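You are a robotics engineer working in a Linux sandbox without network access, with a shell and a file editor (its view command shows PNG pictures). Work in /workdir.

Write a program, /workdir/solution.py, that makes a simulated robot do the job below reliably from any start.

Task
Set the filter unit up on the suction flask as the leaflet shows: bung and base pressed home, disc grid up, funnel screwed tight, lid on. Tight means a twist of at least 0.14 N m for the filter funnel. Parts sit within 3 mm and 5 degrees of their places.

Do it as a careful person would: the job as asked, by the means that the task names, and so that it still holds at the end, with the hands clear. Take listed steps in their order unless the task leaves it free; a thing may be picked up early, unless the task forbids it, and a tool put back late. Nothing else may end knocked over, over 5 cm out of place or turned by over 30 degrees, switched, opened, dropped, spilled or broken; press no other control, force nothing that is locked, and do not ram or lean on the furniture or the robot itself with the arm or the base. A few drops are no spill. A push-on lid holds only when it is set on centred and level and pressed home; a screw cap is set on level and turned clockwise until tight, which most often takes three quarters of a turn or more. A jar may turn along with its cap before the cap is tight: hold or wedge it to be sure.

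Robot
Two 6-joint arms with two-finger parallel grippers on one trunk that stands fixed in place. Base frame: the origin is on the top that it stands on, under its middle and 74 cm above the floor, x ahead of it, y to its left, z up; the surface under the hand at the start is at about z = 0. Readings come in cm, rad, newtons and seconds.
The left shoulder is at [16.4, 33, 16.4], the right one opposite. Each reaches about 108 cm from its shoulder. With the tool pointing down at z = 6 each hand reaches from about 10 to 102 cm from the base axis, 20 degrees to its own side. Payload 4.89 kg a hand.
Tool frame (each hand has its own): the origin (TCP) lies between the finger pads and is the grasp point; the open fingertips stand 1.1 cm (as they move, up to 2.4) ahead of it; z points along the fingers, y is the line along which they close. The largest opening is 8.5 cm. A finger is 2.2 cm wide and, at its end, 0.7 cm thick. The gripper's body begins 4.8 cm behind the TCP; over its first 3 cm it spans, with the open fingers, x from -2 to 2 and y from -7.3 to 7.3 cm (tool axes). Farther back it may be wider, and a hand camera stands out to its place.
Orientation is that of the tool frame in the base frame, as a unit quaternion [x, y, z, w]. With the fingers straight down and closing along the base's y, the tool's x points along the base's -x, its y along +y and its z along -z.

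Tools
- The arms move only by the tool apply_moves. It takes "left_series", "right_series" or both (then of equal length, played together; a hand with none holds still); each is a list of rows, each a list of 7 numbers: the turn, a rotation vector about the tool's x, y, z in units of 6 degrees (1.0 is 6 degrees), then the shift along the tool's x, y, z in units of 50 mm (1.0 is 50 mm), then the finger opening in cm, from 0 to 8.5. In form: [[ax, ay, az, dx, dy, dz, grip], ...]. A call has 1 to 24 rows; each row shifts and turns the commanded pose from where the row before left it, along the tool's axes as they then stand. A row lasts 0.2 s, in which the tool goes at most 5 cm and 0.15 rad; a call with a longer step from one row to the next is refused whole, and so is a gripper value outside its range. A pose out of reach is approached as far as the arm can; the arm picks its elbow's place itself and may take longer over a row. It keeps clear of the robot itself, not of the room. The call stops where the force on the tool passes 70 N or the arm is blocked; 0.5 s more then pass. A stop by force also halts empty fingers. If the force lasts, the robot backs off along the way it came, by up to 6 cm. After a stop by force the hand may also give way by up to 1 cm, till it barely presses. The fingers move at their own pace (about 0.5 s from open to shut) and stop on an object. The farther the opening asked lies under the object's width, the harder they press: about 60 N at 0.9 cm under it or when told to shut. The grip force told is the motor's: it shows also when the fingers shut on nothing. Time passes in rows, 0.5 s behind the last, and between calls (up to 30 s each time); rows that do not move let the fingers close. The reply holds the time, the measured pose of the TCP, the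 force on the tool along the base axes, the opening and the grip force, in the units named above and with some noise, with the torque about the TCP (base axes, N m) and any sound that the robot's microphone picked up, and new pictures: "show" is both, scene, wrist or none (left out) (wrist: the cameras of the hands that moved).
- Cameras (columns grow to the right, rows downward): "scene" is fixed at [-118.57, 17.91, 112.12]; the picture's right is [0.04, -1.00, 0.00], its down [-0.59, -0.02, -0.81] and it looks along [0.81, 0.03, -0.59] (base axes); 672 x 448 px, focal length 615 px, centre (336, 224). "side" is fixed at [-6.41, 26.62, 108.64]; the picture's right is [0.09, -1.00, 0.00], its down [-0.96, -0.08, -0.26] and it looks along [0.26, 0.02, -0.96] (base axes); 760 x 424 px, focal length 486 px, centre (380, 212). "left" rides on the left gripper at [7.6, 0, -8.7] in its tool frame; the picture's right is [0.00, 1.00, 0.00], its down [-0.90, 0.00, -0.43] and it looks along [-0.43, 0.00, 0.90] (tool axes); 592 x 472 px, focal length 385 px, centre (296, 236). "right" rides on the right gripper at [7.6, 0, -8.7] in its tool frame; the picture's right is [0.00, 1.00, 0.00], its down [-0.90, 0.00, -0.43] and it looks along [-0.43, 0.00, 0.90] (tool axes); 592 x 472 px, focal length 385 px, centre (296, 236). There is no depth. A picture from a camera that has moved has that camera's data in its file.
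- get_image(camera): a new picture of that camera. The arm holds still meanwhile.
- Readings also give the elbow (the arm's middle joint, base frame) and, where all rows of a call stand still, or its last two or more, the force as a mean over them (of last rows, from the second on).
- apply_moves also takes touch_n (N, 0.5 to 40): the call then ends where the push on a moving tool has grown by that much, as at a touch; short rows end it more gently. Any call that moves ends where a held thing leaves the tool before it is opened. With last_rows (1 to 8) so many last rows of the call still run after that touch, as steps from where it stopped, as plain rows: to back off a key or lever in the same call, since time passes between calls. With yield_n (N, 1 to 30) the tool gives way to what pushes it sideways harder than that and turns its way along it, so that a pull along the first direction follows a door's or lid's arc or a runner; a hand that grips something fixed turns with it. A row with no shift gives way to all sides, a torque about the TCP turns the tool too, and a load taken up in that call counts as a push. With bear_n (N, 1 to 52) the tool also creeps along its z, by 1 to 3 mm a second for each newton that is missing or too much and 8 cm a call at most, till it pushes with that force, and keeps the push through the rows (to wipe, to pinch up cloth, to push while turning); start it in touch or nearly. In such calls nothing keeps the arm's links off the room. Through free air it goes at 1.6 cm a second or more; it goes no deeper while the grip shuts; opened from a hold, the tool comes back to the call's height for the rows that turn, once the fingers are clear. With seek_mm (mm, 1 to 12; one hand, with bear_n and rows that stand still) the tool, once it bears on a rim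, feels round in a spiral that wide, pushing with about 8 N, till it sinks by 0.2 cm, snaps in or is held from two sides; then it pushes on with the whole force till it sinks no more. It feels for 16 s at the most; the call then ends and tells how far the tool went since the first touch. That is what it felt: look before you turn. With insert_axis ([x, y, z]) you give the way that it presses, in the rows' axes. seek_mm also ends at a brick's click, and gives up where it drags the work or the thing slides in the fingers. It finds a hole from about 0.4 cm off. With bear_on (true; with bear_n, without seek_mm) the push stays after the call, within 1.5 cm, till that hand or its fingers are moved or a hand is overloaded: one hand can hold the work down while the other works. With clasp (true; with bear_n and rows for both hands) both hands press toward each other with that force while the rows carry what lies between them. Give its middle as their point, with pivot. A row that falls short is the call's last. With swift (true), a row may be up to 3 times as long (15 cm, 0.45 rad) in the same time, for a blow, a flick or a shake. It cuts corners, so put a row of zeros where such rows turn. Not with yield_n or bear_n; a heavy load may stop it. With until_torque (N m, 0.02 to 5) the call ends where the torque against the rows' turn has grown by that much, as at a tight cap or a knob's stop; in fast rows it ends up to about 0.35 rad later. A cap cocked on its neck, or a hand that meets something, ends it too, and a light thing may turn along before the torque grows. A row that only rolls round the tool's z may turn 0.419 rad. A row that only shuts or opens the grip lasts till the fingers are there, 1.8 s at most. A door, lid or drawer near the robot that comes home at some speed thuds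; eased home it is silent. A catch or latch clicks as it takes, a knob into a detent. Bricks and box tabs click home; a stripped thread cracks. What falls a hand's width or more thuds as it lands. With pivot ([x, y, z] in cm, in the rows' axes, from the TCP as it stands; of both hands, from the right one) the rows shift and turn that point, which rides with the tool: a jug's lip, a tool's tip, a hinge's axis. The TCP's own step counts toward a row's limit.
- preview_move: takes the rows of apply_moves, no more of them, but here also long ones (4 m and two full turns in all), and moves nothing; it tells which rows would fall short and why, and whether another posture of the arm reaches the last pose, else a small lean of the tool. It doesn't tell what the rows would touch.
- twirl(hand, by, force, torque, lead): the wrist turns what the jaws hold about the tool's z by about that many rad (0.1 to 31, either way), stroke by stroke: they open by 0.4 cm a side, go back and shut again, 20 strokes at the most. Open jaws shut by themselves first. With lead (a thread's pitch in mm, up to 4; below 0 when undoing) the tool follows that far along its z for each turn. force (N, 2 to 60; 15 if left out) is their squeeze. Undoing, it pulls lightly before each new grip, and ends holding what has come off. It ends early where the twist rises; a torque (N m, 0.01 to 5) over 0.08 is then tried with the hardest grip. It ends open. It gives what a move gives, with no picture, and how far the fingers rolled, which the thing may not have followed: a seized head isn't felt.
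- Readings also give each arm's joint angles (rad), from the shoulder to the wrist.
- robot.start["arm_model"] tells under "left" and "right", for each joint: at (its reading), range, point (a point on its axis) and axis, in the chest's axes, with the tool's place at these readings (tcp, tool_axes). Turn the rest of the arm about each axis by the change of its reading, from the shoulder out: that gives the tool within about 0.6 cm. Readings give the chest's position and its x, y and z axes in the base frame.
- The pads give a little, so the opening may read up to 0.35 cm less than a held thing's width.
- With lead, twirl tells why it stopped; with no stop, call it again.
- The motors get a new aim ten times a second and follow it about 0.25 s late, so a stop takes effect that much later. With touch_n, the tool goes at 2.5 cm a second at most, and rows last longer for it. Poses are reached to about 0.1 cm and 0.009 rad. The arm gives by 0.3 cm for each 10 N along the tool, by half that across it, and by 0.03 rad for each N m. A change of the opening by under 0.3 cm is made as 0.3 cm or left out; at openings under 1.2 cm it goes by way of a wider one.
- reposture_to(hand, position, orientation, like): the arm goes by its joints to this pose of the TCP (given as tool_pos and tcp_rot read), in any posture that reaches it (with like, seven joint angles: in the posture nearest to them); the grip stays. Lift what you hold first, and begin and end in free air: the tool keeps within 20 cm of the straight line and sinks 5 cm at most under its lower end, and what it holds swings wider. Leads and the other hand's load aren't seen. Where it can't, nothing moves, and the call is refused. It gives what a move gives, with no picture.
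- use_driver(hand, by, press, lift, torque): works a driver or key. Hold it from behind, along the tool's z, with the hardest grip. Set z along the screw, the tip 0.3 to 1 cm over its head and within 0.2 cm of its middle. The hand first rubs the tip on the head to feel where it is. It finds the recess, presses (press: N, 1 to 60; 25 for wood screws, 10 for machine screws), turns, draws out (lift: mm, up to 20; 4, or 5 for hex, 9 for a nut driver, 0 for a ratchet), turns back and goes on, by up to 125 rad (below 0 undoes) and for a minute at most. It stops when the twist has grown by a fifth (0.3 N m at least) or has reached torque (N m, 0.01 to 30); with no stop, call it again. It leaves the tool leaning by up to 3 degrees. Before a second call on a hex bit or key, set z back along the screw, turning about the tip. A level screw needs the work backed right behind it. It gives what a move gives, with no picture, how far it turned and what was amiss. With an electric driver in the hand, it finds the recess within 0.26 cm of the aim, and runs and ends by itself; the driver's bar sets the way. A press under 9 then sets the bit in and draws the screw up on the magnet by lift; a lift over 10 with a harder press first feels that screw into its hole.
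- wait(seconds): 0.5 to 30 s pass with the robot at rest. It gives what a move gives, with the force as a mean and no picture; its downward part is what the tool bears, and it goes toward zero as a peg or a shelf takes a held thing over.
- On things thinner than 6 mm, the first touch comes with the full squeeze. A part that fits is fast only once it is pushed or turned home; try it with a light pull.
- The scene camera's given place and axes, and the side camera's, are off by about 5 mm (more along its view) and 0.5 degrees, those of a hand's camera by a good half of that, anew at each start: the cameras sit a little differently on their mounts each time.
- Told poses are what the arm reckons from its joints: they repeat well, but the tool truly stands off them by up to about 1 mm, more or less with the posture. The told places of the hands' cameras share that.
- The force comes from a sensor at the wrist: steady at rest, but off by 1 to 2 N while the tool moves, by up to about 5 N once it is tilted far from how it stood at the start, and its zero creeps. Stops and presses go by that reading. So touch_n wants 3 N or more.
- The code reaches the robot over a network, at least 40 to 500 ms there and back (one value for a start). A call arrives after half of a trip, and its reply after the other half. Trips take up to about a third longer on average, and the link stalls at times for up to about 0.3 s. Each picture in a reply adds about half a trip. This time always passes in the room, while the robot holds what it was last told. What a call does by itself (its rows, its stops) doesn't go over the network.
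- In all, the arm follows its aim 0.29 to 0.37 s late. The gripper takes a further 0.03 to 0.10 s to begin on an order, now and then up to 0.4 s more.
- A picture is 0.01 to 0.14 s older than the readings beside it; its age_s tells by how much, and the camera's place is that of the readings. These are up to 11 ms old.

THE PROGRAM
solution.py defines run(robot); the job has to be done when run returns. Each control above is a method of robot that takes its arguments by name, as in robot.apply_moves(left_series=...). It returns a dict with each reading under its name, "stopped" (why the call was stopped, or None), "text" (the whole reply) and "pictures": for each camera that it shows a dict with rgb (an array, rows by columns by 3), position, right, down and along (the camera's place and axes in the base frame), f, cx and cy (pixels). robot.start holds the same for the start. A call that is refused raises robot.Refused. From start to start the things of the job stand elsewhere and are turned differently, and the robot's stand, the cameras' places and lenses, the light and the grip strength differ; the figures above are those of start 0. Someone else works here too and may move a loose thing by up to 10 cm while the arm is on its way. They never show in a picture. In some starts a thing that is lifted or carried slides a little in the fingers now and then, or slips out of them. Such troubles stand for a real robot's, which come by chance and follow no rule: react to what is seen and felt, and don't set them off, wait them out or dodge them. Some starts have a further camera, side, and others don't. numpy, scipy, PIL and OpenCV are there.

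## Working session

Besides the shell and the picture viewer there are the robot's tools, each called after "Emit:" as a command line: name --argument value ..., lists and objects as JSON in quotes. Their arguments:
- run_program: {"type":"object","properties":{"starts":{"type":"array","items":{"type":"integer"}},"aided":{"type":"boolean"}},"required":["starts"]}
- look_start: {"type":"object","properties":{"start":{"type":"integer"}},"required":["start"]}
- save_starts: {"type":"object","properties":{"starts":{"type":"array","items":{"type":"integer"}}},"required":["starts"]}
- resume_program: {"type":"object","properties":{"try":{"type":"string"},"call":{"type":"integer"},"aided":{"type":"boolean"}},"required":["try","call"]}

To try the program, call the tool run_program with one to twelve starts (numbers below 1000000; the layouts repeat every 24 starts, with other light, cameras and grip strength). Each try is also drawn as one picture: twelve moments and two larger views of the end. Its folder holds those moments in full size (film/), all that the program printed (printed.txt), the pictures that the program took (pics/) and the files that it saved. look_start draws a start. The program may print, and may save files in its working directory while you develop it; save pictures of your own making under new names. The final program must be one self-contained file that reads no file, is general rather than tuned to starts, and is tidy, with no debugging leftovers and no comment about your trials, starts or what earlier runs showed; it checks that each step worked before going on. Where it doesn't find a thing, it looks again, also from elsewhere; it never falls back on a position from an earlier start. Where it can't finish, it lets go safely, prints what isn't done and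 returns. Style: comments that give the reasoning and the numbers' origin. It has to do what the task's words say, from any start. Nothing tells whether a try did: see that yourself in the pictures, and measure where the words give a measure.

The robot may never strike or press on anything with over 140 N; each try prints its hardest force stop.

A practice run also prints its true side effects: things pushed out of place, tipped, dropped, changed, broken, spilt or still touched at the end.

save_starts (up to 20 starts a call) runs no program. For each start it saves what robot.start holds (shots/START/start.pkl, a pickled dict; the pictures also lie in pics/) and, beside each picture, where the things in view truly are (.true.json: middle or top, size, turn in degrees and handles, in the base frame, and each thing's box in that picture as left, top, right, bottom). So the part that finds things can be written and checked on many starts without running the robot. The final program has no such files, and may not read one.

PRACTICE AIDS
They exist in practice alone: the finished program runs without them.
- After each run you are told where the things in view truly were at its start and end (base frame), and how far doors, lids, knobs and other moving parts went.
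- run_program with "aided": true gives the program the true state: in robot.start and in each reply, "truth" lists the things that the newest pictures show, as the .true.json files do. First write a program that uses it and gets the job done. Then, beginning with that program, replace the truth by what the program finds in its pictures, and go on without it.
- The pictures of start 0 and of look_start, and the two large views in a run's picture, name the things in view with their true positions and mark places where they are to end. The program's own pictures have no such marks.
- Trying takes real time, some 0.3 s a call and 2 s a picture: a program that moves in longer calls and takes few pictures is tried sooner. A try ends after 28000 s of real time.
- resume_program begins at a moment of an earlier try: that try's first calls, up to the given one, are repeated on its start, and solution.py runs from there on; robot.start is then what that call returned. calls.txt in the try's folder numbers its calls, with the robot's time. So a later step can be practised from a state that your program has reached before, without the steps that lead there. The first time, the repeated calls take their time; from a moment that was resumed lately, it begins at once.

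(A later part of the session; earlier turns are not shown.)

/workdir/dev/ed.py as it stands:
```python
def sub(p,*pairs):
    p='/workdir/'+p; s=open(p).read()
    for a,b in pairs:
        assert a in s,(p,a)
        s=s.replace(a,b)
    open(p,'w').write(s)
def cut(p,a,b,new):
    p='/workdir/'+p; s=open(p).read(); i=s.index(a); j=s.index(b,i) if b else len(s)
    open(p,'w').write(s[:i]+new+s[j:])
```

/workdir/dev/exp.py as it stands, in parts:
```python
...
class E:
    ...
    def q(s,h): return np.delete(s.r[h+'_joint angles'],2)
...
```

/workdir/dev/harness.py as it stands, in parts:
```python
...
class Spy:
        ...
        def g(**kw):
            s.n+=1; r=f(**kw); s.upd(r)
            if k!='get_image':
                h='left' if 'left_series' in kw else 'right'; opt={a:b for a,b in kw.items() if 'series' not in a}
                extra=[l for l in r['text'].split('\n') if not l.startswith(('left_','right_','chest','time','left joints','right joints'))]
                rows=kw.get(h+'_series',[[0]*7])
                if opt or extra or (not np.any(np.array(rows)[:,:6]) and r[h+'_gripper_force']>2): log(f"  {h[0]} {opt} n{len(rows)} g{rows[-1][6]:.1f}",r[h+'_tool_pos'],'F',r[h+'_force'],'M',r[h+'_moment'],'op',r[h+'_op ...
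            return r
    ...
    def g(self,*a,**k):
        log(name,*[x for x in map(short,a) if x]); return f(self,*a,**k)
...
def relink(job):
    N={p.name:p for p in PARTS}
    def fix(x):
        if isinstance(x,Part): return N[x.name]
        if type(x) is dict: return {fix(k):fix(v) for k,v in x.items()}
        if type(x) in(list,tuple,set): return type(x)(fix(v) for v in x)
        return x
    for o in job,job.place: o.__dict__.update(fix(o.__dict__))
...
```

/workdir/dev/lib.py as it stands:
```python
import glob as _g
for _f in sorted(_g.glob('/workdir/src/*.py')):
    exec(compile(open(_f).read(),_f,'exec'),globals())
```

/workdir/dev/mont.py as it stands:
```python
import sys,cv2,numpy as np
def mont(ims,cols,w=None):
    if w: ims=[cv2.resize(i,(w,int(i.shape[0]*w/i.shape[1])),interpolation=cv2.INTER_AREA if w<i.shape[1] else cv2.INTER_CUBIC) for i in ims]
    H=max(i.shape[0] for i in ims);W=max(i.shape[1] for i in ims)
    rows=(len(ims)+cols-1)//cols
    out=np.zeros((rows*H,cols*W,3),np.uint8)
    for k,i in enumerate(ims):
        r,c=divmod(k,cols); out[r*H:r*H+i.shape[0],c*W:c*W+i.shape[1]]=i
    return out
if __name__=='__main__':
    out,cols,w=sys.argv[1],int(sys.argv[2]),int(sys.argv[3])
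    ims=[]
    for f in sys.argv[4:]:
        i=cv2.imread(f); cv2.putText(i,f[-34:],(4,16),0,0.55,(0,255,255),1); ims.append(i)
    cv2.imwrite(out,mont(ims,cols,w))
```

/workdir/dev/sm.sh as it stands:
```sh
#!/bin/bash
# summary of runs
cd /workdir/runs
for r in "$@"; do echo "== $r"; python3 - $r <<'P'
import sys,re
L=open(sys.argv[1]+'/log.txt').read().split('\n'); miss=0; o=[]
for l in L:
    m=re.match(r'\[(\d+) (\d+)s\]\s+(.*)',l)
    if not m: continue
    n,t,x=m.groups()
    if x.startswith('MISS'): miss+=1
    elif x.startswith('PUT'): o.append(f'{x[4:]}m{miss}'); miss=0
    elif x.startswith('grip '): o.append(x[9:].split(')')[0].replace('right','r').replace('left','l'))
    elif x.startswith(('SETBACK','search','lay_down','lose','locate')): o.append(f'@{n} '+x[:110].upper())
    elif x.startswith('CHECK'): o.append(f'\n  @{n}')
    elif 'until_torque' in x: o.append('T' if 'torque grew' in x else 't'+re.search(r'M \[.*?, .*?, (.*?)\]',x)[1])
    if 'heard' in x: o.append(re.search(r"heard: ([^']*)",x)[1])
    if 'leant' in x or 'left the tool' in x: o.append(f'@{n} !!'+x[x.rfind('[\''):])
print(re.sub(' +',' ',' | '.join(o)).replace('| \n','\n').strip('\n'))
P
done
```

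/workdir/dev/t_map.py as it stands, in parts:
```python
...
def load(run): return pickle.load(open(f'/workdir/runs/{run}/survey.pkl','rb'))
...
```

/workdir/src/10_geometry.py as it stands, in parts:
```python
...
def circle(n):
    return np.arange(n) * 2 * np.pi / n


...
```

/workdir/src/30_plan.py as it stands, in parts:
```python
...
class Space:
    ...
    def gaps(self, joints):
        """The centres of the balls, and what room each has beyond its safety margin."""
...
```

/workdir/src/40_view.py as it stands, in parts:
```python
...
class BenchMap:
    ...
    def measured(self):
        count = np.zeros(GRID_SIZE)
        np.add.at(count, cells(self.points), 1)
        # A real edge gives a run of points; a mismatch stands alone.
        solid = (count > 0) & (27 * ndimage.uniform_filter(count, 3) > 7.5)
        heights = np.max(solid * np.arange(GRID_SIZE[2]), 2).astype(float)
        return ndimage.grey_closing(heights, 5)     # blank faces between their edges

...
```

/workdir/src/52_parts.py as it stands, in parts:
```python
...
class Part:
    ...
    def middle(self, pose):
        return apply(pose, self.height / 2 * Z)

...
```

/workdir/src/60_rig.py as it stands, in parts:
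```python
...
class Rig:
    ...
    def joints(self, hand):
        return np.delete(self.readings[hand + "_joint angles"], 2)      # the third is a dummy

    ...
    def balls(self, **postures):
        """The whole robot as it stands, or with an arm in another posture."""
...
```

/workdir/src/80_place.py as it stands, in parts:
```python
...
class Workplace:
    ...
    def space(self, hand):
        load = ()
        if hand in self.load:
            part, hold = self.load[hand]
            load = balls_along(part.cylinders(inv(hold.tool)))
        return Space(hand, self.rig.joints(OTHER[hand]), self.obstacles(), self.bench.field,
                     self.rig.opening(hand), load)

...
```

Emit:
run_program --starts '[0,8,11,13]' --aided true

```text
start 0: the program ran to its end; ended at 13 s after 15 calls; force stops 0; side effects: none; picture: runs/030_start0/film.png
truly, at the start (base frame, cm): suction flask middle [23.6, 10.6, 5.5], turned 142.0 degrees; filter disc middle [3.7, -13.1, 0.5], turned 114.0 degrees; funnel lid middle [6.6, 10.3, 1.3], turned -42.0 degrees; silicone bung middle [-7.3, 11.2, 1.4], turned -85.0 degrees; filter base middle [11.2, 25.2, 2.8], turned 159.0 degrees; filter funnel middle [16.0, 1.0, 2.8], turned -71.0 degrees; filter leaflet middle [36.9, -7.1, 13.3], turned -145.0 degrees; scrap tray middle [55.9, 61.5, 1.4], turned -135.0 degrees; new plate middle [53.7, 79.2, 0.5], turned -135.0 degrees; stem holder middle [25.8, 25.8, 1.8], turned -135.0 degrees
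truly, at the end (base frame, cm): suction flask middle [23.6, 10.6, 5.5], turned 142.0 degrees; filter disc middle [3.7, -13.1, 0.5], turned 114.0 degrees; funnel lid middle [6.6, 10.3, 1.3], turned -42.0 degrees; silicone bung middle [-7.3, 11.2, 1.4], turned -85.0 degrees; filter base middle [11.2, 25.2, 2.8], turned 159.0 degrees; filter funnel middle [16.0, 1.0, 2.8], turned -71.0 degrees; filter leaflet middle [36.9, -7.1, 13.3], turned -145.0 degrees
Trouble with the bung: the right arm has no free way.
Trouble with the bung: the right arm has no free way.
Trouble with the bung: the right arm has no free way.
Trouble with the bung: the right arm has no free way.
too many Setback('the right arm has no free way')
stack 1 calls 15 real 27 cpu 10

start 8: the program ran to its end; ended at 197 s after 116 calls; force stops 0; side effects: none; picture: runs/030_start8/film.png
truly, at the start (base frame, cm): suction flask middle [20.6, -32.4, 5.5], turned -45.0 degrees; filter disc middle [-2.9, -23.8, 0.5], turned -111.0 degrees; funnel lid middle [44.2, -48.1, 1.3], turned -85.0 degrees; silicone bung middle [10.2, -26.3, 1.4], turned 23.0 degrees; filter base middle [17.4, -14.7, 2.8], turned -144.0 degrees; filter funnel middle [25.7, -50.7, 2.8], turned -175.0 degrees; filter leaflet middle [39.2, -6.4, 13.3], turned -55.0 degrees; stem holder middle [6.0, -13.1, 1.8], turned -45.0 degrees
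truly, at the end (base frame, cm): suction flask middle [20.6, -32.3, 5.5], turned -45.0 degrees; filter disc middle [-2.9, -23.8, 0.5], turned -111.0 degrees; funnel lid middle [44.2, -48.1, 1.3], turned -85.0 degrees; silicone bung middle [20.5, -32.2, 11.2], turned 21.0 degrees; filter base middle [17.4, -14.7, 2.8], turned -144.0 degrees; filter funnel middle [25.7, -50.7, 2.8], turned -175.0 degrees; stem holder middle [6.0, -13.1, 1.8], turned -45.0 degrees; filter leaflet middle [39.2, -6.4, 13.3], turned -55.0 degrees
Trouble with the bung: no hand gets at it from above.
Trouble with the bung: no hand gets at it from above.
Trouble with the bung: no hand gets at it from above.
Trouble with the bung: no hand gets at it from above.
too many Setback('no hand gets at it from above')
stack 1 calls 116 real 210 cpu 52

start 11: the program ran to its end; ended at 13 s after 14 calls; force stops 0; side effects: none; picture: runs/030_start11/film.png
truly, at the start (base frame, cm): suction flask middle [49.8, -54.0, 5.5], turned -105.0 degrees; filter disc middle [41.3, -24.4, 0.5], turned -22.0 degrees; funnel lid middle [34.6, -32.5, 1.3], turned 74.0 degrees; silicone bung middle [28.6, -14.7, 1.4], turned 3.0 degrees; filter base middle [72.7, -42.7, 4.7], turned 169.0 degrees; filter funnel middle [50.3, -32.8, 2.8], turned 175.0 degrees; filter leaflet middle [30.6, -64.5, 13.3], turned 127.0 degrees; green oxygen sensor middle [23.6, -8.1, 4.3], turned 135.0 degrees
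truly, at the end (base frame, cm): suction flask middle [49.8, -54.0, 5.5], turned -105.0 degrees; filter disc middle [41.3, -24.4, 0.5], turned -22.0 degrees; funnel lid middle [34.6, -32.5, 1.3], turned 74.0 degrees; silicone bung middle [28.6, -14.7, 1.4], turned 3.0 degrees; filter base middle [72.7, -42.7, 4.7], turned 169.0 degrees; filter funnel middle [50.3, -32.8, 2.8], turned 175.0 degrees; filter leaflet middle [30.6, -64.5, 13.3], turned 127.0 degrees
Trouble with the bung: the left arm has no free way.
Trouble with the bung: the left arm has no free way.
Trouble with the bung: the left arm has no free way.
Trouble with the bung: the left arm has no free way.
too many Setback('the left arm has no free way')
stack 1 calls 14 real 25 cpu 10

start 13: the program ran to its end; ended at 14 s after 14 calls; force stops 0; side effects: none; picture: runs/030_start13/film.png
truly, at the start (base frame, cm): suction flask middle [37.0, -44.4, 5.5], turned 44.0 degrees; filter disc middle [23.5, -28.3, 0.5], turned 132.0 degrees; funnel lid middle [34.0, -26.7, 1.3], turned 43.0 degrees; silicone bung middle [52.8, -43.4, 1.4], turned 22.0 degrees; filter base middle [21.3, -40.1, 2.8], turned -20.0 degrees; filter funnel middle [14.7, -52.8, 2.8], turned -138.0 degrees; filter leaflet middle [57.9, -19.3, 13.3], turned -42.0 degrees
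truly, at the end (base frame, cm): suction flask middle [37.0, -44.4, 5.5], turned 44.0 degrees; filter disc middle [23.5, -28.3, 0.5], turned 132.0 degrees; funnel lid middle [34.0, -26.7, 1.3], turned 43.0 degrees; silicone bung middle [52.8, -43.4, 1.4], turned 22.0 degrees; filter base middle [21.3, -40.1, 2.8], turned -20.0 degrees; filter funnel middle [14.7, -52.8, 2.8], turned -138.0 degrees; filter leaflet middle [57.9, -19.3, 13.3], turned -42.0 degrees
Trouble with the bung: the left arm has no free way.
Trouble with the bung: the left arm has no free way.
Trouble with the bung: the left arm has no free way.
Trouble with the bung: the left arm has no free way.
too many Setback('the left arm has no free way')
stack 1 calls 14 real 27 cpu 10
```

```bash
cd /workdir/runs; ../dev/sm.sh 030_*
```

```text
== 030_start0
 @0 | @14 LOCATE FLASK | @14 SEARCH FLASK | @15 SETBACK SETBACK('THE RIGHT ARM HAS NO FREE WAY') 
 @15 | @15 LOCATE FLASK | @15 SEARCH FLASK | @15 SETBACK SETBACK('THE RIGHT ARM HAS NO FREE WAY') 
 @15 | @15 LOCATE FLASK | @15 SEARCH FLASK | @15 SETBACK SETBACK('THE RIGHT ARM HAS NO FREE WAY') 
 @15 | @15 LOCATE FLASK | @15 SEARCH FLASK | @15 SETBACK SETBACK('THE RIGHT ARM HAS NO FREE WAY') 
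 @15 | @15 LOCATE FLASK | @15 SEARCH FLASK | @15 SETBACK SETBACK('THE RIGHT ARM HAS NO FREE WAY')
== 030_start11
 @0 | @14 LOCATE FLASK | @14 SEARCH FLASK | @14 SETBACK SETBACK('THE LEFT ARM HAS NO FREE WAY') 
 @14 | @14 LOCATE FLASK | @14 SEARCH FLASK | @14 SETBACK SETBACK('THE LEFT ARM HAS NO FREE WAY') 
 @14 | @14 LOCATE FLASK | @14 SEARCH FLASK | @14 SETBACK SETBACK('THE LEFT ARM HAS NO FREE WAY') 
 @14 | @14 LOCATE FLASK | @14 SEARCH FLASK | @14 SETBACK SETBACK('THE LEFT ARM HAS NO FREE WAY') 
 @14 | @14 LOCATE FLASK | @14 SEARCH FLASK | @14 SETBACK SETBACK('THE LEFT ARM HAS NO FREE WAY')
== 030_start13
 @0 | @14 LOCATE FLASK | @14 SEARCH FLASK | @14 SETBACK SETBACK('THE LEFT ARM HAS NO FREE WAY') 
 @14 | @14 LOCATE FLASK | @14 SEARCH FLASK | @14 SETBACK SETBACK('THE LEFT ARM HAS NO FREE WAY') 
 @14 | @14 LOCATE FLASK | @14 SEARCH FLASK | @14 SETBACK SETBACK('THE LEFT ARM HAS NO FREE WAY') 
 @14 | @14 LOCATE FLASK | @14 SEARCH FLASK | @14 SETBACK SETBACK('THE LEFT ARM HAS NO FREE WAY') 
 @14 | @14 LOCATE FLASK | @14 SEARCH FLASK | @14 SETBACK SETBACK('THE LEFT ARM HAS NO FREE WAY')
== 030_start8
 @0 | r -30 c3.3 | bung [ 0.01 -0.01 9.96]m0 | @116 SETBACK SETBACK('NO HAND GETS AT IT FROM ABOVE') 
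 @116 | @116 SETBACK SETBACK('NO HAND GETS AT IT FROM ABOVE') 
 @116 | @116 SETBACK SETBACK('NO HAND GETS AT IT FROM ABOVE') 
 @116 | @116 SETBACK SETBACK('NO HAND GETS AT IT FROM ABOVE') 
 @116 | @116 SETBACK SETBACK('NO HAND GETS AT IT FROM ABOVE')
```

```bash
cd /workdir/dev; cat > ck.py <<'E'
from t_find import *
import harness
def ck(r,n):
    job=pickle.load(open(f'/workdir/runs/{r}/ck_{n}.pkl','rb')); harness.relink(job); return job
def mapimg(pl,marks=(),scale=5):
    H=pl.bench.heights; im=cv2.applyColorMap(np.uint8(np.clip(H*9,0,255)),cv2.COLORMAP_JET); im[H==0]=90; im[(H>pl.bench.measured())]//=2
    im=cv2.resize(im,None,fx=scale,fy=scale,interpolation=0)
    px=lambda p:(int((p[1]-GRID_LOW[1]+.5)*scale),int((p[0]-GRID_LOW[0]+.5)*scale))
    for p,P in pl.poses.items(): cv2.circle(im,px(p.middle(P)),int(p.radius*scale),(255,255,255),1); cv2.putText(im,p.name[:2],px(p.middle(P)),0,.4,(255,255,255))
    for b in pl.rig.balls():
        if b[2]<20: cv2.circle(im,px(b),int(b[3]*scale),(0,0,0),1)
    for m in marks: cv2.circle(im,px(m),3,(255,0,255),-1)
    return im[20*scale:150*scale,35*scale:215*scale]
E
python3 - <<'E'
from ck import *
ims=[]
for r,n in ('030_start0',15),('030_start11',14),('030_start13',14),('030_start8',116):
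    pl=ck(r,n).place; ims.append(mapimg(pl))
    for h in HANDS:
        s=pl.space(h); q=pl.rig.joints(h); c,g=s.gaps(q[None]); print(r,h,q,[(k,round(g[0,k],1)) for k in np.flatnonzero(g[0]<.3)])
cv2.imwrite('../v/a.png',mont(ims,2))
E
```

```text
030_start0 left [-0.85  0.    0.7   0.7   1.57 -0.85] []
030_start0 right [0.7  0.46 0.64 1.11 1.57 0.7 ] [(np.int64(17), np.float64(-1.2)), (np.int64(19), np.float64(-0.7)), (np.int64(21), np.float64(-2.5)), (np.int64(23), np.float64(-2.5)), (np.int64(25), np.float64(-2.5)), (np.int64(27), np.float64(-2.5))]
030_start11 left [0.51 0.5  0.59 1.08 1.57 0.51] [(np.int64(13), np.float64(0.3)), (np.int64(15), np.float64(0.1)), (np.int64(17), np.float64(-0.7)), (np.int64(19), np.float64(-1.6)), (np.int64(21), np.float64(-2.7)), (np.int64(23), np.float64(-2.9)), (np.int64(25), np.float64(-2.5)), (np.int64(27), np.float64(-2.4))]
030_start11 right [-0.75 -0.31  1.49  1.18  1.57 -0.75] [(np.int64(16), np.float64(0.3)), (np.int64(18), np.float64(-0.7)), (np.int64(20), np.float64(-0.6)), (np.int64(22), np.float64(-1.6)), (np.int64(26), np.float64(0.1))]
030_start13 left [0.52 0.52 0.56 1.07 1.57 0.52] [(np.int64(15), np.float64(0.3)), (np.int64(17), np.float64(-0.7)), (np.int64(19), np.float64(-1.2)), (np.int64(21), np.float64(-2.7)), (np.int64(23), np.float64(-2.9)), (np.int64(25), np.float64(-2.5)), (np.int64(27), np.float64(-2.5))]
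030_start13 right [-1.64 -0.2   1.41  1.21  1.57 -1.64] [(np.int64(20), np.float64(-0.5))]
030_start8 left [ 0.23 -0.    0.7   0.7   1.57 -2.91] []
030_start8 right [ 0.56 -0.55  2.38  1.54  1.99 -0.96] []
```

View /workdir/v/a.png

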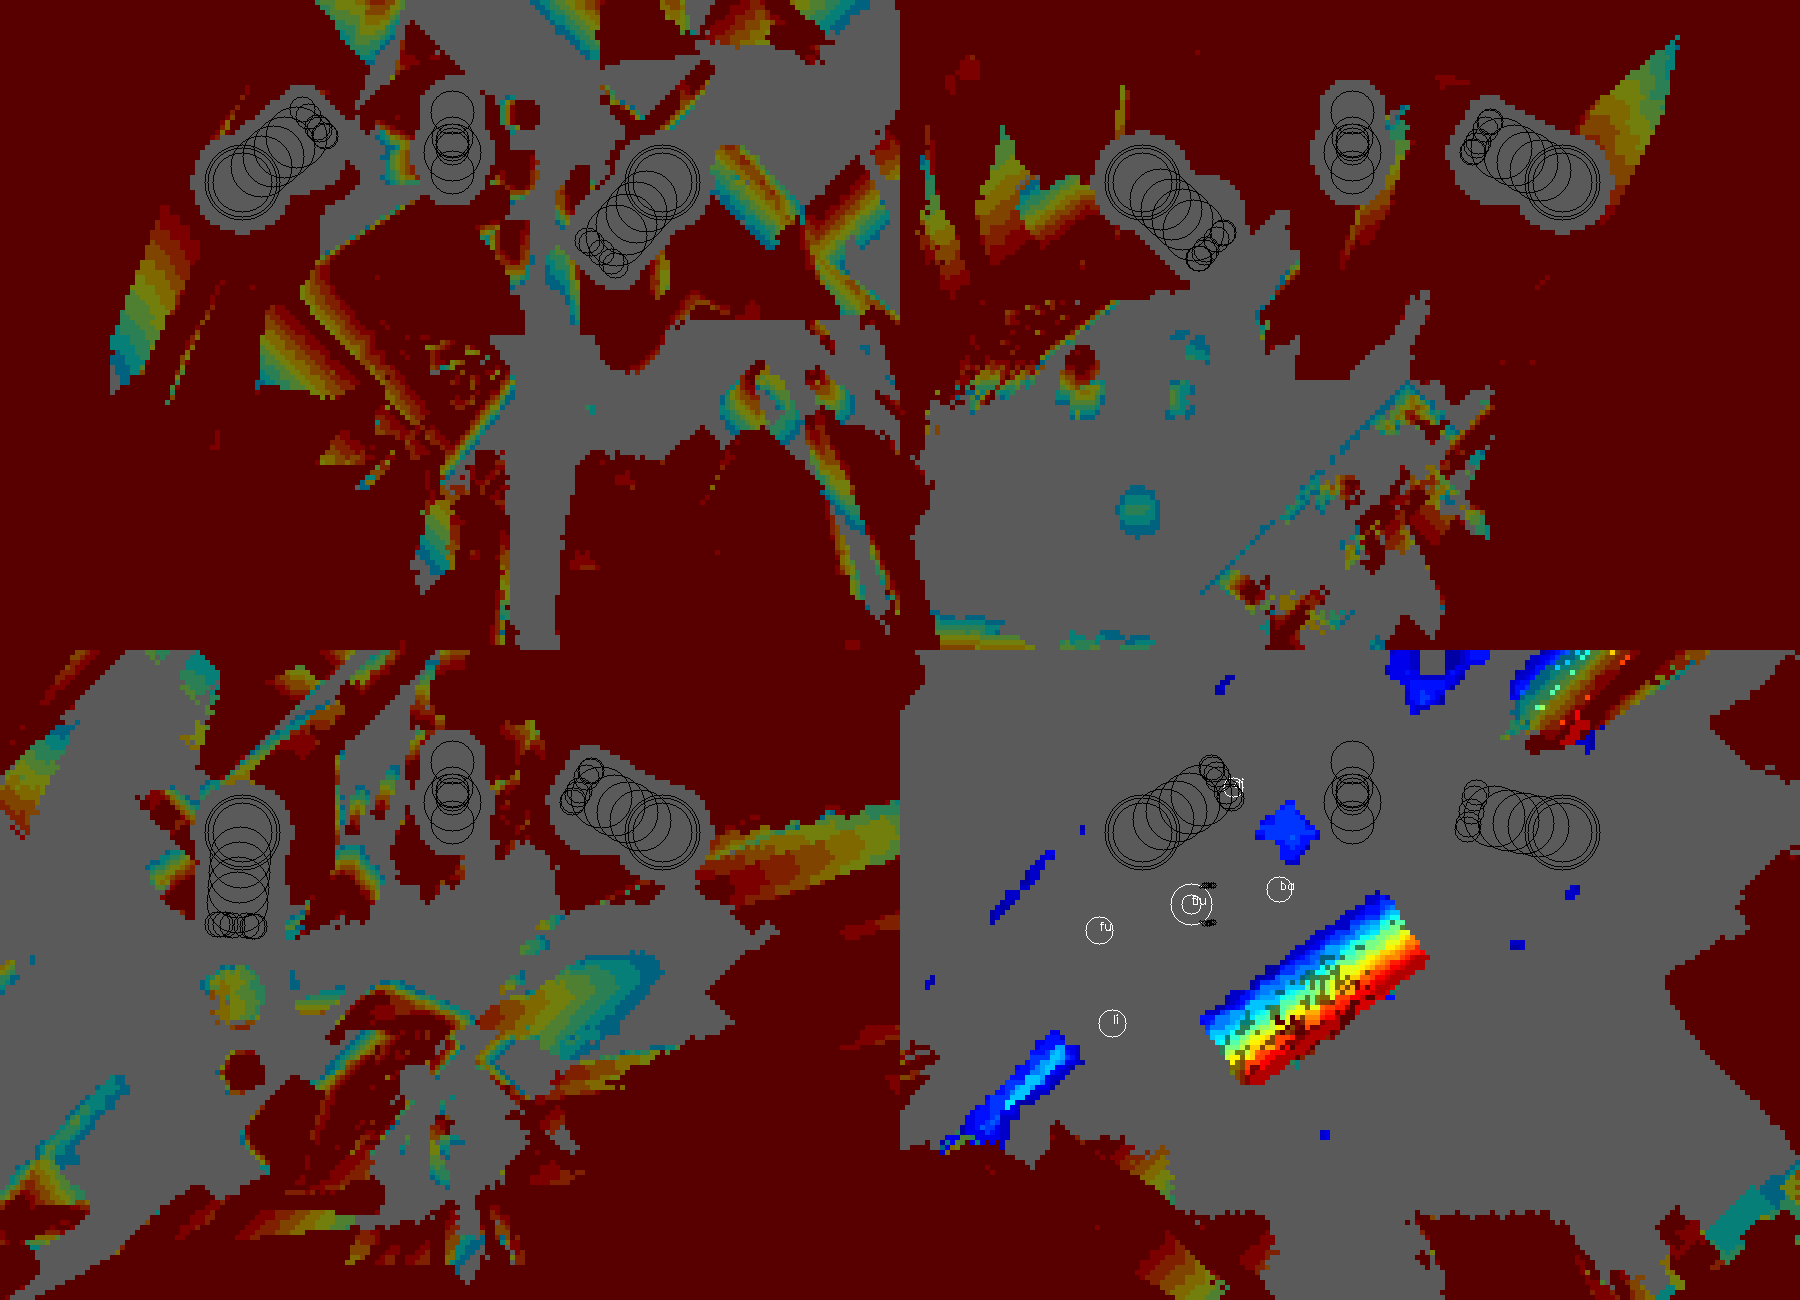

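```bash
cd /workdir; ls; wc -l src/*.py; cat solution.py; cat harness.py; cat ck.py; cat ed.py; cat runs/sm.sh sm.sh 2>/dev/null
```

```text
dev
pics
runs
shots
solution.py
src
start0
v
   117 src/10_geometry.py
   184 src/20_arm.py
   190 src/30_plan.py
   223 src/40_view.py
   204 src/50_fit.py
    64 src/52_parts.py
   179 src/54_find.py
    62 src/56_holds.py
   122 src/60_rig.py
    98 src/70_survey.py
   213 src/80_place.py
   129 src/84_grasp.py
   415 src/90_job.py
  2200 total
import sys; sys.path.insert(0,'/workdir/dev')
import harness
def run(robot): harness.main(robot,setbacks=4)cat: harness.py: No such file or directory
cat: ck.py: No such file or directory
cat: ed.py: No such file or directory
```

```bash
cd /workdir; cat src/10_geometry.py src/20_arm.py src/30_plan.py
```

```text
import collections
import contextlib
import copy
import functools
import itertools

import cv2
import numpy as np
from scipy import ndimage
from scipy.spatial.transform import Rotation

# ---------------------------------------------------------------------------
# Geometry. Lengths are in cm, angles in rad, poses are 4 x 4 matrices.
# ---------------------------------------------------------------------------

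X, Y, Z = np.eye(3)
HANDS = ("left", "right")
OTHER = {"left": "right", "right": "left"}
DEG = np.pi / 180


class Setback(Exception):
    """A step did not work out; it may be tried again from a fresh look."""


class Blocked(Setback):
    """The arm met something where the way was thought to be free."""


def norm(v):
    return np.sqrt(np.sum(np.square(v), axis=-1))


def unit(v):
    return v / np.maximum(norm(v), 1e-9)[..., None]


def angle(a, b):
    return np.arccos(np.clip(np.sum(unit(a) * unit(b), axis=-1), -1, 1))


def flat(v):
    return v * np.array([1.0, 1.0, 0.0])


def heading(a):
    return np.array([np.cos(a), np.sin(a), 0.0])


def circle(n):
    return np.arange(n) * 2 * np.pi / n


def shift(v):
    pose = np.eye(4)
    pose[:3, 3] = v
    return pose


def turn(rotvec):
    pose = np.eye(4)
    pose[:3, :3] = cv2.Rodrigues(np.asarray(rotvec, float))[0]
    return pose


def rotvec(pose):
    return Rotation.from_matrix(pose[..., :3, :3]).as_rotvec()


def inv(pose):
    return np.linalg.inv(pose)


def apply(pose, points):
    return points @ pose[:3, :3].T + pose[:3, 3]


def frame(origin, z, x=None):
    """The pose at origin with that z axis, and its x axis as near to x as can be."""
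    z = unit(np.asarray(z, float))
    if x is None:
        x = Z if abs(z[2]) < 0.95 else X
    y = unit(np.cross(z, x))
    pose = shift(origin)
    pose[:3, :3] = np.c_[np.cross(y, z), y, z]
    return pose


def line(a, b, steps):
    """The poses that lead straight from a (left out) to b."""
    spin = rotvec(inv(a) @ b)
    return np.array([shift(t * (b[:3, 3] - a[:3, 3])) @ a @ turn(t * spin)
                     for t in np.arange(1, steps + 1) / steps])


def unlikeness(a, b):
    """How far two poses are apart; about 1 for 3 cm or for 25 degrees."""
    return norm(((a - b) * [1.5, 1.5, 1.5, 0.3]).ravel())


def cylinder(a, b, radius):
    """An obstacle: middle, axis, half length, radius."""
    a, b = np.asarray(a, float), np.asarray(b, float)
    return np.r_[(a + b) / 2, unit(b - a), norm(b - a) / 2, radius]


def distance_to_cylinders(points, cylinders):
    """Signed distance from each point to the nearest of the cylinders."""
    cylinders = np.asarray(cylinders, np.float32)
    middle, axis = cylinders[:, :3], cylinders[:, 3:6]
    p = points.reshape(-1, 3).T.astype(np.float32)
    along = axis @ p - np.sum(middle * axis, 1)[:, None]
    square = np.sum(p * p, 0) - 2 * middle @ p + np.sum(middle * middle, 1)[:, None]
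    out = np.sqrt(np.maximum(square - along * along, 0)) - cylinders[:, 7:8]
    end = np.abs(along) - cylinders[:, 6:7]
    gap = np.where((out > 0) & (end > 0), np.sqrt(out * out + end * end), np.maximum(out, end))
    return gap.min(0).reshape(points.shape[:-1])
# ---------------------------------------------------------------------------
# The arms. Link lengths and joint ranges are those of robot.start["arm_model"].
# The formulas are the right arm's; the left arm is its mirror image.
# ---------------------------------------------------------------------------

SHOULDER = np.array([6.0, -42.0, 16.4])     # where the first two joint axes meet
UPPER_ARM, FOREARM, WRIST_LINK, TOOL_LINK = 42.5, 39.2, 10.0, 24.2
UPPER_SIDE, FORE_SIDE, WRIST_SIDE = 13.8, 0.7, 13.4     # offsets along the shoulder axis
JOINT_LOW = np.array([-2.967, -1.658, 0.035, -1.152, -2.967, -3.054])
JOINT_HIGH = np.array([2.967, 1.955, 2.862, 4.765, 2.967, 3.054])
# Plans keep off the joints' ends, and off the stretched elbow and wrist,
# where a small step of the tool needs a large one of the joints.
PLAN_LOW = np.maximum(JOINT_LOW + 0.05, [-9, -9, 0.3, -9, 0.25, -9])
PLAN_HIGH = JOINT_HIGH - [0.05, 0.05, 0.04, 0.05, 0.1, 0.05]
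MIRROR = {"right": np.array([1.0, 1.0, 1.0, 1.0]), "left": np.array([1.0, -1.0, 1.0, 1.0])}
# About how many cm the arm's outline moves for one rad of each joint.
LEVER = np.array([70.0, 70.0, 55.0, 30.0, 27.0, 12.0])
WIDE_OPEN = 8.5

# The robot's fixed members, as its cameras show them: the mast's foot, plate
# and leaning pole, and each arm's foot and column.
MAST = [cylinder([0, 0, 0], [0, 0, 9], 5.8),
        cylinder([4, 0, 8], [4, 0, 11], 4.5),
        cylinder([-3, 0, 8], [-3, 0, 11], 4.2),
        cylinder([-8, 0, 8], [-8, 0, 12], 4.4),
        cylinder([0, 0, 10], [-30, 0, 130], 3.4)]
COLUMN = {hand: [cylinder([6, y, 0], [6, y, 4], 7.6),
                 cylinder([6, y, 4], [6, y, 8], 7.0),
                 cylinder([6, y, 8], [6, y, 23.3], 6.1)]
          for hand, y in (("left", 42), ("right", -42))}


def mirrored(hand, poses):
    return poses * MIRROR[hand][:, None] * MIRROR[hand]


def shoulder_of(hand):
    return SHOULDER * MIRROR[hand][:3]


def links(hand, joints):
    """For each row of joints: the shoulder's place and the links' directions.

    In order: shoulder, shoulder axis, upper arm, across the upper arm,
    forearm, wrist link, and the tool's x, y and z. Any point of the arm is a
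    weighted sum of these nine vectors.
    """
    q = np.atleast_2d(joints)[:, :, None]
    out = np.cos(q[:, 0]) * X + np.sin(q[:, 0]) * Y
    side = np.cos(q[:, 0]) * Y - np.sin(q[:, 0]) * X

    def leaning(a):
        return np.sin(a) * out + np.cos(a) * Z

    pitch = q[:, 1] + q[:, 2] - q[:, 3]
    wrist, down = leaning(pitch + np.pi / 2), leaning(pitch + np.pi)
    z = down * np.sin(q[:, 4]) + side * np.cos(q[:, 4])
    across = down * np.cos(q[:, 4]) - side * np.sin(q[:, 4])
    x = -wrist * np.cos(q[:, 5]) - across * np.sin(q[:, 5])
    y = (wrist * np.sin(q[:, 5]) - across * np.cos(q[:, 5])) * MIRROR[hand][1]
    return np.stack([SHOULDER + 0 * out, side, leaning(q[:, 1]), leaning(q[:, 1] + np.pi / 2),
                     leaning(q[:, 1] + q[:, 2]), wrist, x, y, z], 1) * MIRROR[hand][:3]


def on_tool(x, y, z):
    """The weights for links() of a point of the tool frame."""
    return [1, WRIST_SIDE, UPPER_ARM, 0, FOREARM, WRIST_LINK, x, y, TOOL_LINK + z]


def tool_poses(hand, joints):
    vectors = links(hand, joints)
    poses = np.tile(np.eye(4), (len(vectors), 1, 1))
    poses[:, :3, :3] = vectors[:, 6:].transpose(0, 2, 1)
    poses[:, :3, 3] = np.array(on_tool(0, 0, 0)) @ vectors
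    return poses


def joints_for(hand, poses):
    """Joints for the tool poses, with the elbow up and the wrist unflipped; NaN out of reach."""
    shape = np.shape(poses)[:-2]
    poses = mirrored(hand, np.reshape(poses, (-1, 4, 4)))
    x, z = poses[:, :3, 0], poses[:, :3, 2]
    centre = poses[:, :3, 3] - TOOL_LINK * z - SHOULDER
    with np.errstate(invalid="ignore", divide="ignore"):
        pan = np.arctan2(centre[:, 1], centre[:, 0]) - np.arcsin(WRIST_SIDE / norm(centre[:, :2]))
        out = np.c_[np.cos(pan), np.sin(pan), 0 * pan]
        side = np.cross(Z, out)
        wrist = unit(np.cross(z, side))
        end = centre - WRIST_LINK * wrist
        far, high = np.sum(end * out, 1), end[:, 2]
        elbow = np.arccos((far ** 2 + high ** 2 - UPPER_ARM ** 2 - FOREARM ** 2)
                          / (2 * UPPER_ARM * FOREARM))
        lift = np.arctan2(far, high) - np.arctan2(FOREARM * np.sin(elbow),
                                                  UPPER_ARM + FOREARM * np.cos(elbow))
        pitch = np.arctan2(-wrist[:, 2], np.sum(wrist * out, 1))
        nod = (lift + elbow - pitch - JOINT_LOW[3]) % (2 * np.pi) + JOINT_LOW[3]
        roll = np.arctan2(-np.sum(x * np.cross(z, wrist), 1), -np.sum(x * wrist, 1))
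        q = np.c_[pan, lift, elbow, nod, angle(z, side), roll]
        q[~np.all((q >= PLAN_LOW) & (q <= PLAN_HIGH), 1)] = np.nan
    return q.reshape(shape + (6,))


def fingertip(opening):
    """How far the tips stand ahead of the TCP: 1.1 cm open, 2.4 shut, on links of 5.7 cm."""
    return np.sqrt(5.7 ** 2 - (opening / 2 - 0.55) ** 2) - 3.24


def on_links(side, upper, across=0, fore=0, wrist=0):
    """The weights for links() of a point of the arm."""
    return [1, side, upper, across, fore, wrist, 0, 0, 0]


def arm_balls(bulky):
    """Balls that cover the links: weights for links(), and radius.

    The slim ones are the arm as the cameras show it. Things are touched sooner
    than that, so the bulky ones take each link to be as thick as its housings.
    """
    balls = [on_links(s, 0) + [6.2] for s in (5, 8, 11, 14)]
    balls += [on_links(18.6, 3.8 * np.cos(a), 3.8 * np.sin(a)) + [2.7] for a in circle(8)]
    for u in np.linspace(0, UPPER_ARM, 11)[1:]:
        if bulky:
            balls += [on_links(s, u, across) + [4.2] for s in (10.6, 17.4) for across in (-2.5, 2.5)]
        else:
            balls += [on_links(UPPER_SIDE, u) + [5.0 if 10 < u < 33 else 6.1]]
    balls += [on_links(s, UPPER_ARM) + [r] for s, r in ((15.5, 7), (11, 6.3), (7, 6.3), (2.5, 6))]
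    balls += [on_links(FORE_SIDE, UPPER_ARM, fore=f) + [5.3 if bulky or f < 9 else 4.4]
              for f in np.linspace(0, FOREARM, 11)[1:-1]]
    balls += [on_links(FORE_SIDE, UPPER_ARM, fore=FOREARM - 0.5) + [6.0 if bulky else 4.4]]
    balls += [on_links(s, UPPER_ARM, fore=FOREARM) + [4.5] for s in (-1.8, 2, 6, 10)]
    balls += [on_links(WRIST_SIDE, UPPER_ARM, fore=FOREARM, wrist=w) + [4.8 if bulky else 4.5]
              for w in (-2, 2, 6)]
    balls += [on_tool(0, 0, z) + [4.3] for z in (-27, -23.5, -20, -16, -12.5)]
    return np.array(balls)


ARM_BALLS, SEEN_BALLS = arm_balls(True), arm_balls(False)
FIRST_OF_WRIST = int(np.argmax(ARM_BALLS[:, 4] > FOREARM - 1))
BEYOND_SHOULDER = int(np.argmax(ARM_BALLS[:, 2] > 13))
# The hand camera, its bracket, and the box on the gripper's other side.
CAMERA_BALLS = np.array([[8.2, 0, -9.9, 2.3], [5, 0, -11.5, 1.6],
                         [-4.5, 0, -9.5, 2.2], [-4.5, 0, -11, 2.2]])


def gripper_balls(opening):
    """Balls (x, y, z, radius) in the tool frame that cover the palm, knuckles and fingers."""
    half, tip = opening / 2, fingertip(opening)
    balls = [[0, 0, -7.4, 2.7]]
    for s in (-1, 1):
        balls += [[0, s * 2.8, -8.3, 2.4],
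                  [0, s * (5.3 + 0.2 * half), -6.2 - 0.5 * half, 2.1],
                  [0, s * (3.7 + 0.6 * half), tip - 6.8, 2.1]]
        for x in (-1, 1):
            balls += [[0.9 * x, s * (half + 2.2), tip - 4.8, 1.3],
                      [0.9 * x, s * (half + 0.8), tip - 4.5, 1.1],
                      [0.85 * x, s * (half + 0.33), tip - 0.3, 0.38]]
            balls += [[0.5 * x, s * (half + 0.7), tip - back, 0.75] for back in (1.2, 2.2, 3.2)]
    return np.array(balls)


def robot_balls(hand, joints, on_the_tool, of_the_arm=ARM_BALLS):
    """Centres (rows of joints, balls, 3) and radii of the arm's balls and of those on its tool."""
    riding = np.tile(on_tool(0, 0, 0) + [0], (len(on_the_tool), 1))
    riding[:, 6:] += on_the_tool
    balls = np.vstack([of_the_arm, riding])
    return balls[:, :9] @ links(hand, joints), balls[:, 9]


def arm_cylinders(hand, joints):
    """An arm at rest, as an obstacle to the other one: its links with 1 cm to spare."""
    shoulder, side, upper, _, fore, wrist, x, _, z = links(hand, joints)[0]
    elbow = shoulder + UPPER_ARM * upper
    end = elbow + FOREARM * fore
    knee = end + WRIST_SIDE * side
    tcp = knee + WRIST_LINK * wrist + TOOL_LINK * z
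    return [cylinder(shoulder, shoulder + 21.8 * side, 7.2),
            cylinder(shoulder + UPPER_SIDE * side, elbow + UPPER_SIDE * side, 8.8),
            cylinder(elbow - 5 * side, elbow + 22 * side, 7.2),
            cylinder(elbow + FORE_SIDE * side, end + FORE_SIDE * side + 5 * fore, 6.4),
            cylinder(end - 7 * side, knee, 5.2),
            cylinder(knee - 7 * wrist, knee + WRIST_LINK * wrist, 5.2),
            cylinder(tcp - 31 * z, tcp - 8 * z, 5.2),
            cylinder(tcp - 10 * z - 7 * x, tcp - 10 * z + 11 * x, 3.4),
            cylinder(tcp - 5 * z - 3 * x, tcp - 5 * z + 3 * x, 9.0)]
# ---------------------------------------------------------------------------
# Keeping clear of the room, and finding ways through it.
# ---------------------------------------------------------------------------

GRID_LOW = np.array([-50.0, -125.0, 0.0])   # the map has 1 cm cells and covers both arms' reach
GRID_SIZE = np.array([175, 250, 50])


def cells(points):
    """The map's indices of points, given with two coordinates or with three."""
    n = points.shape[-1]
    index = np.clip(np.rint(points - GRID_LOW[:n]).astype(int), 0, GRID_SIZE[:n] - 1)
    return tuple(np.moveaxis(index, -1, 0))


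def distance_field(heights):
    """The distance of every cell from what a height map holds."""
    solid = (np.arange(GRID_SIZE[2]) <= heights[:, :, None]) & (heights[:, :, None] > 0)
    if not solid.any():
        return np.full(GRID_SIZE, 99.0, np.float32)
    field = ndimage.distance_transform_edt(~solid).astype(np.float32)
    field[:, :, -1] = 99.0      # points above the map are looked up in its top layer
    return field


class Space:
    """Where one arm may be, with a given finger opening and load, while the other stands still."""

    def __init__(self, hand, other_joints, obstacles, field, opening, load=()):
        self.hand, self.field = hand, field
        self.obstacles = np.array(MAST + COLUMN[OTHER[hand]] + obstacles
                                  + arm_cylinders(OTHER[hand], other_joints))
        gripper = gripper_balls(opening)
        self.on_the_tool = np.vstack([gripper, CAMERA_BALLS, np.reshape(load, (-1, 4))])
        radii = np.r_[ARM_BALLS[:, -1], self.on_the_tool[:, -1]]
        # Fingertips must come close to things; the big links have no need to.
        self.keep_off = radii + np.minimum(0.7, 0.18 * radii)
        # The controller won't bring a link within about 2 cm of the robot itself.
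        self.keep_off_self = radii + np.repeat(
            [2.4, 2.0, 0.4], [len(ARM_BALLS), len(gripper), len(self.on_the_tool) - len(gripper)])

    def gaps(self, joints):
        """The centres of the balls, and what room each has beyond its safety margin."""
        centres = robot_balls(self.hand, joints, self.on_the_tool)[0]
        gap = np.minimum(centres[..., 2], distance_to_cylinders(centres, self.obstacles))
        # The map is good to about one cell.
        gap = np.minimum(gap, self.field[cells(centres)] - 0.8) - self.keep_off
        # The wrist and the hand can also meet the arm that carries them.
        shoulder, side, upper, _, fore = links(self.hand, joints).transpose(1, 0, 2)[:5]
        elbow = shoulder + UPPER_ARM * upper + FORE_SIDE * side
        wrist, hand = slice(FIRST_OF_WRIST, None), slice(len(ARM_BALLS), None)
        own = np.full_like(gap, 99.0)
        own[:, wrist] = distance_to_cylinders(centres[:, wrist], COLUMN[self.hand])
        for which, start, axis, length, radius in (
                (wrist, shoulder, side, 16.5, 6.6),
                (wrist, shoulder + UPPER_SIDE * side, upper, UPPER_ARM, 5.6),
                (hand, elbow, fore, FOREARM, 4.4),
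                (hand, elbow + FOREARM * fore - 2 * side, side, 15.0, 3.8)):
            offset = centres[:, which] - start[:, None]
            along = np.clip(offset @ axis[:, :, None], 0, length)
            own[:, which] = np.minimum(own[:, which], norm(offset - along * axis[:, None]) - radius)
        return centres, np.minimum(gap, own - self.keep_off_self)

    def clearance(self, joints):
        """The least room left, for joints of any leading shape; -9 where they are NaN."""
        rows = np.reshape(joints, (-1, 6))
        result = np.full(len(rows), -9.0)
        valid = np.flatnonzero(~np.isnan(rows[:, 0]))
        for k in range(0, len(valid), 100):
            result[valid[k:k + 100]] = self.gaps(rows[valid[k:k + 100]])[1].min(1)
        return result.reshape(np.shape(joints)[:-1])

    def rate(self, sequences):
        """Joints and least clearance of each run of tool poses; -9 where it can't be followed."""
        joints = joints_for(self.hand, np.asarray(sequences))
        # A step of more than 2 rad means that a joint would have to pass its end.
        whole = ~np.isnan(joints).any((1, 2)) & ~(np.abs(np.diff(joints, axis=1)) > 2).any((1, 2))
        room = np.full(len(joints), -9.0)
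        room[whole] = self.clearance(joints[whole]).min(1, initial=99.0)
        return joints, room


def between(a, b, spacing):
    """Joints from a (left out) to b, the arm's outline moving by about spacing cm a step."""
    steps = int(norm((b - a) * LEVER) / spacing) + 1
    return a + np.outer(np.arange(1, steps + 1) / steps, b - a)


class Route:
    """A search for a way between two postures, as corners with straight joint moves between."""

    def __init__(self, space, start, goal, berth):
        self.space, self.start, self.goal = space, start, goal
        self.ends, self.end_gaps = space.gaps(np.array([start, goal]))
        self.berth = np.full(self.ends.shape[1], berth)
        self.berth[:BEYOND_SHOULDER] = 0.0      # the shoulder has no way round anything
        self.random = np.random.default_rng(0)

    def allowed(self, joints):
        """Each ball keeps the whole berth, except near where it begins and ends."""
        centres, gaps = self.space.gaps(joints)
        away = norm(centres[:, None] - self.ends)
        need = np.minimum(self.berth, np.min(self.end_gaps - 0.1 + 0.2 * away, axis=1))
        return bool(np.all(gaps >= need))

    def free(self, a, b):
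        steps = between(a, b, 1.5)
        return self.allowed(steps[::-6]) and self.allowed(steps)

    def drawn_back(self, joints, back, up):
        pose = tool_poses(self.space.hand, joints)[0]
        return joints_for(self.space.hand, shift(up * Z) @ pose @ shift(-back * Z))

    def over_the_top(self):
        """Straight, or else up, across and down, as low as will do."""
        if self.free(self.start, self.goal):
            return [self.start, self.goal]
        exits = []
        for end in (self.start, self.goal):
            options = [(back + up, self.drawn_back(end, back, up))
                       for back, up in ((0, 4), (5, 0), (0, 9), (5, 9), (0, 16), (0, 24), (0, 34))]
            exits.append([(0, end)] + [(cost, q) for cost, q in options
                                       if not np.isnan(q[0]) and self.free(end, q)])
        for (_, a), (_, b) in sorted(itertools.product(*exits), key=lambda p: p[0][0] + p[1][0]):
            if self.free(a, b):
                return [self.start, a, b, self.goal]
        return None

    def sample(self):
        if self.random.random() < 0.25:
            return self.random.uniform(PLAN_LOW, PLAN_HIGH)
        middle = self.start + self.random.random(6) * (self.goal - self.start)
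        return np.clip(middle + self.random.normal(0, 0.5, 6), PLAN_LOW, PLAN_HIGH)

    def grow(self, tree, target):
        """Extends a tree toward target as far as is free. Gives the node where it got to."""
        nodes, parents = tree
        last = int(np.argmin(norm((np.array(nodes) - target) * LEVER)))
        for step in between(nodes[last], target, 10.0):
            if not self.allowed(between(nodes[last], step, 1.5)):
                break
            nodes.append(step)
            parents.append(last)
            last = len(nodes) - 1
        return last

    def by_trees(self, rounds):
        """Two random trees, grown toward each other (RRT-Connect)."""
        trees = [([self.start], [-1]), ([self.goal], [-1])]
        for k in range(rounds):
            first, second = k % 2, 1 - k % 2
            tips = {first: self.grow(trees[first], self.sample())}
            meeting = trees[first][0][tips[first]]
            tips[second] = self.grow(trees[second], meeting)
            if np.allclose(trees[second][0][tips[second]], meeting):
                halves = [[], []]
                for side, node in tips.items():
                    while node >= 0:
                        halves[side].append(trees[side][0][node])
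                        node = trees[side][1][node]
                return halves[0][::-1] + halves[1][1:]
        return None

    def shortened(self, corners):
        kept, at = [corners[0]], 0
        while at < len(corners) - 1:
            at = next(k for k in range(len(corners) - 1, at, -1)
                      if k == at + 1 or self.free(corners[at], corners[k]))
            kept.append(corners[at])
        return kept

    def find(self, rounds):
        corners = self.over_the_top()
        if corners is None:
            corners = self.by_trees(rounds)
            if corners is None:
                return None
            # Cutting from either end in turn takes most of the random detours out.
            for _ in range(2):
                corners = self.shortened(corners)[::-1]
                corners = [corners[0]] + [q for a, b in zip(corners, corners[1:])
                                          for q in between(a, b, 12.0)]
        return self.shortened(corners)


def find_route(space, start, goal, wide):
    """A way with a wide berth, or failing that with a smaller one; None if there is none."""
    routes = (Route(space, start, goal, berth).find(rounds)
              for berth, rounds in ((wide, 200), (0.4 * wide, 400), (0.2, 400)))
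    return next(filter(None, routes), None)
```

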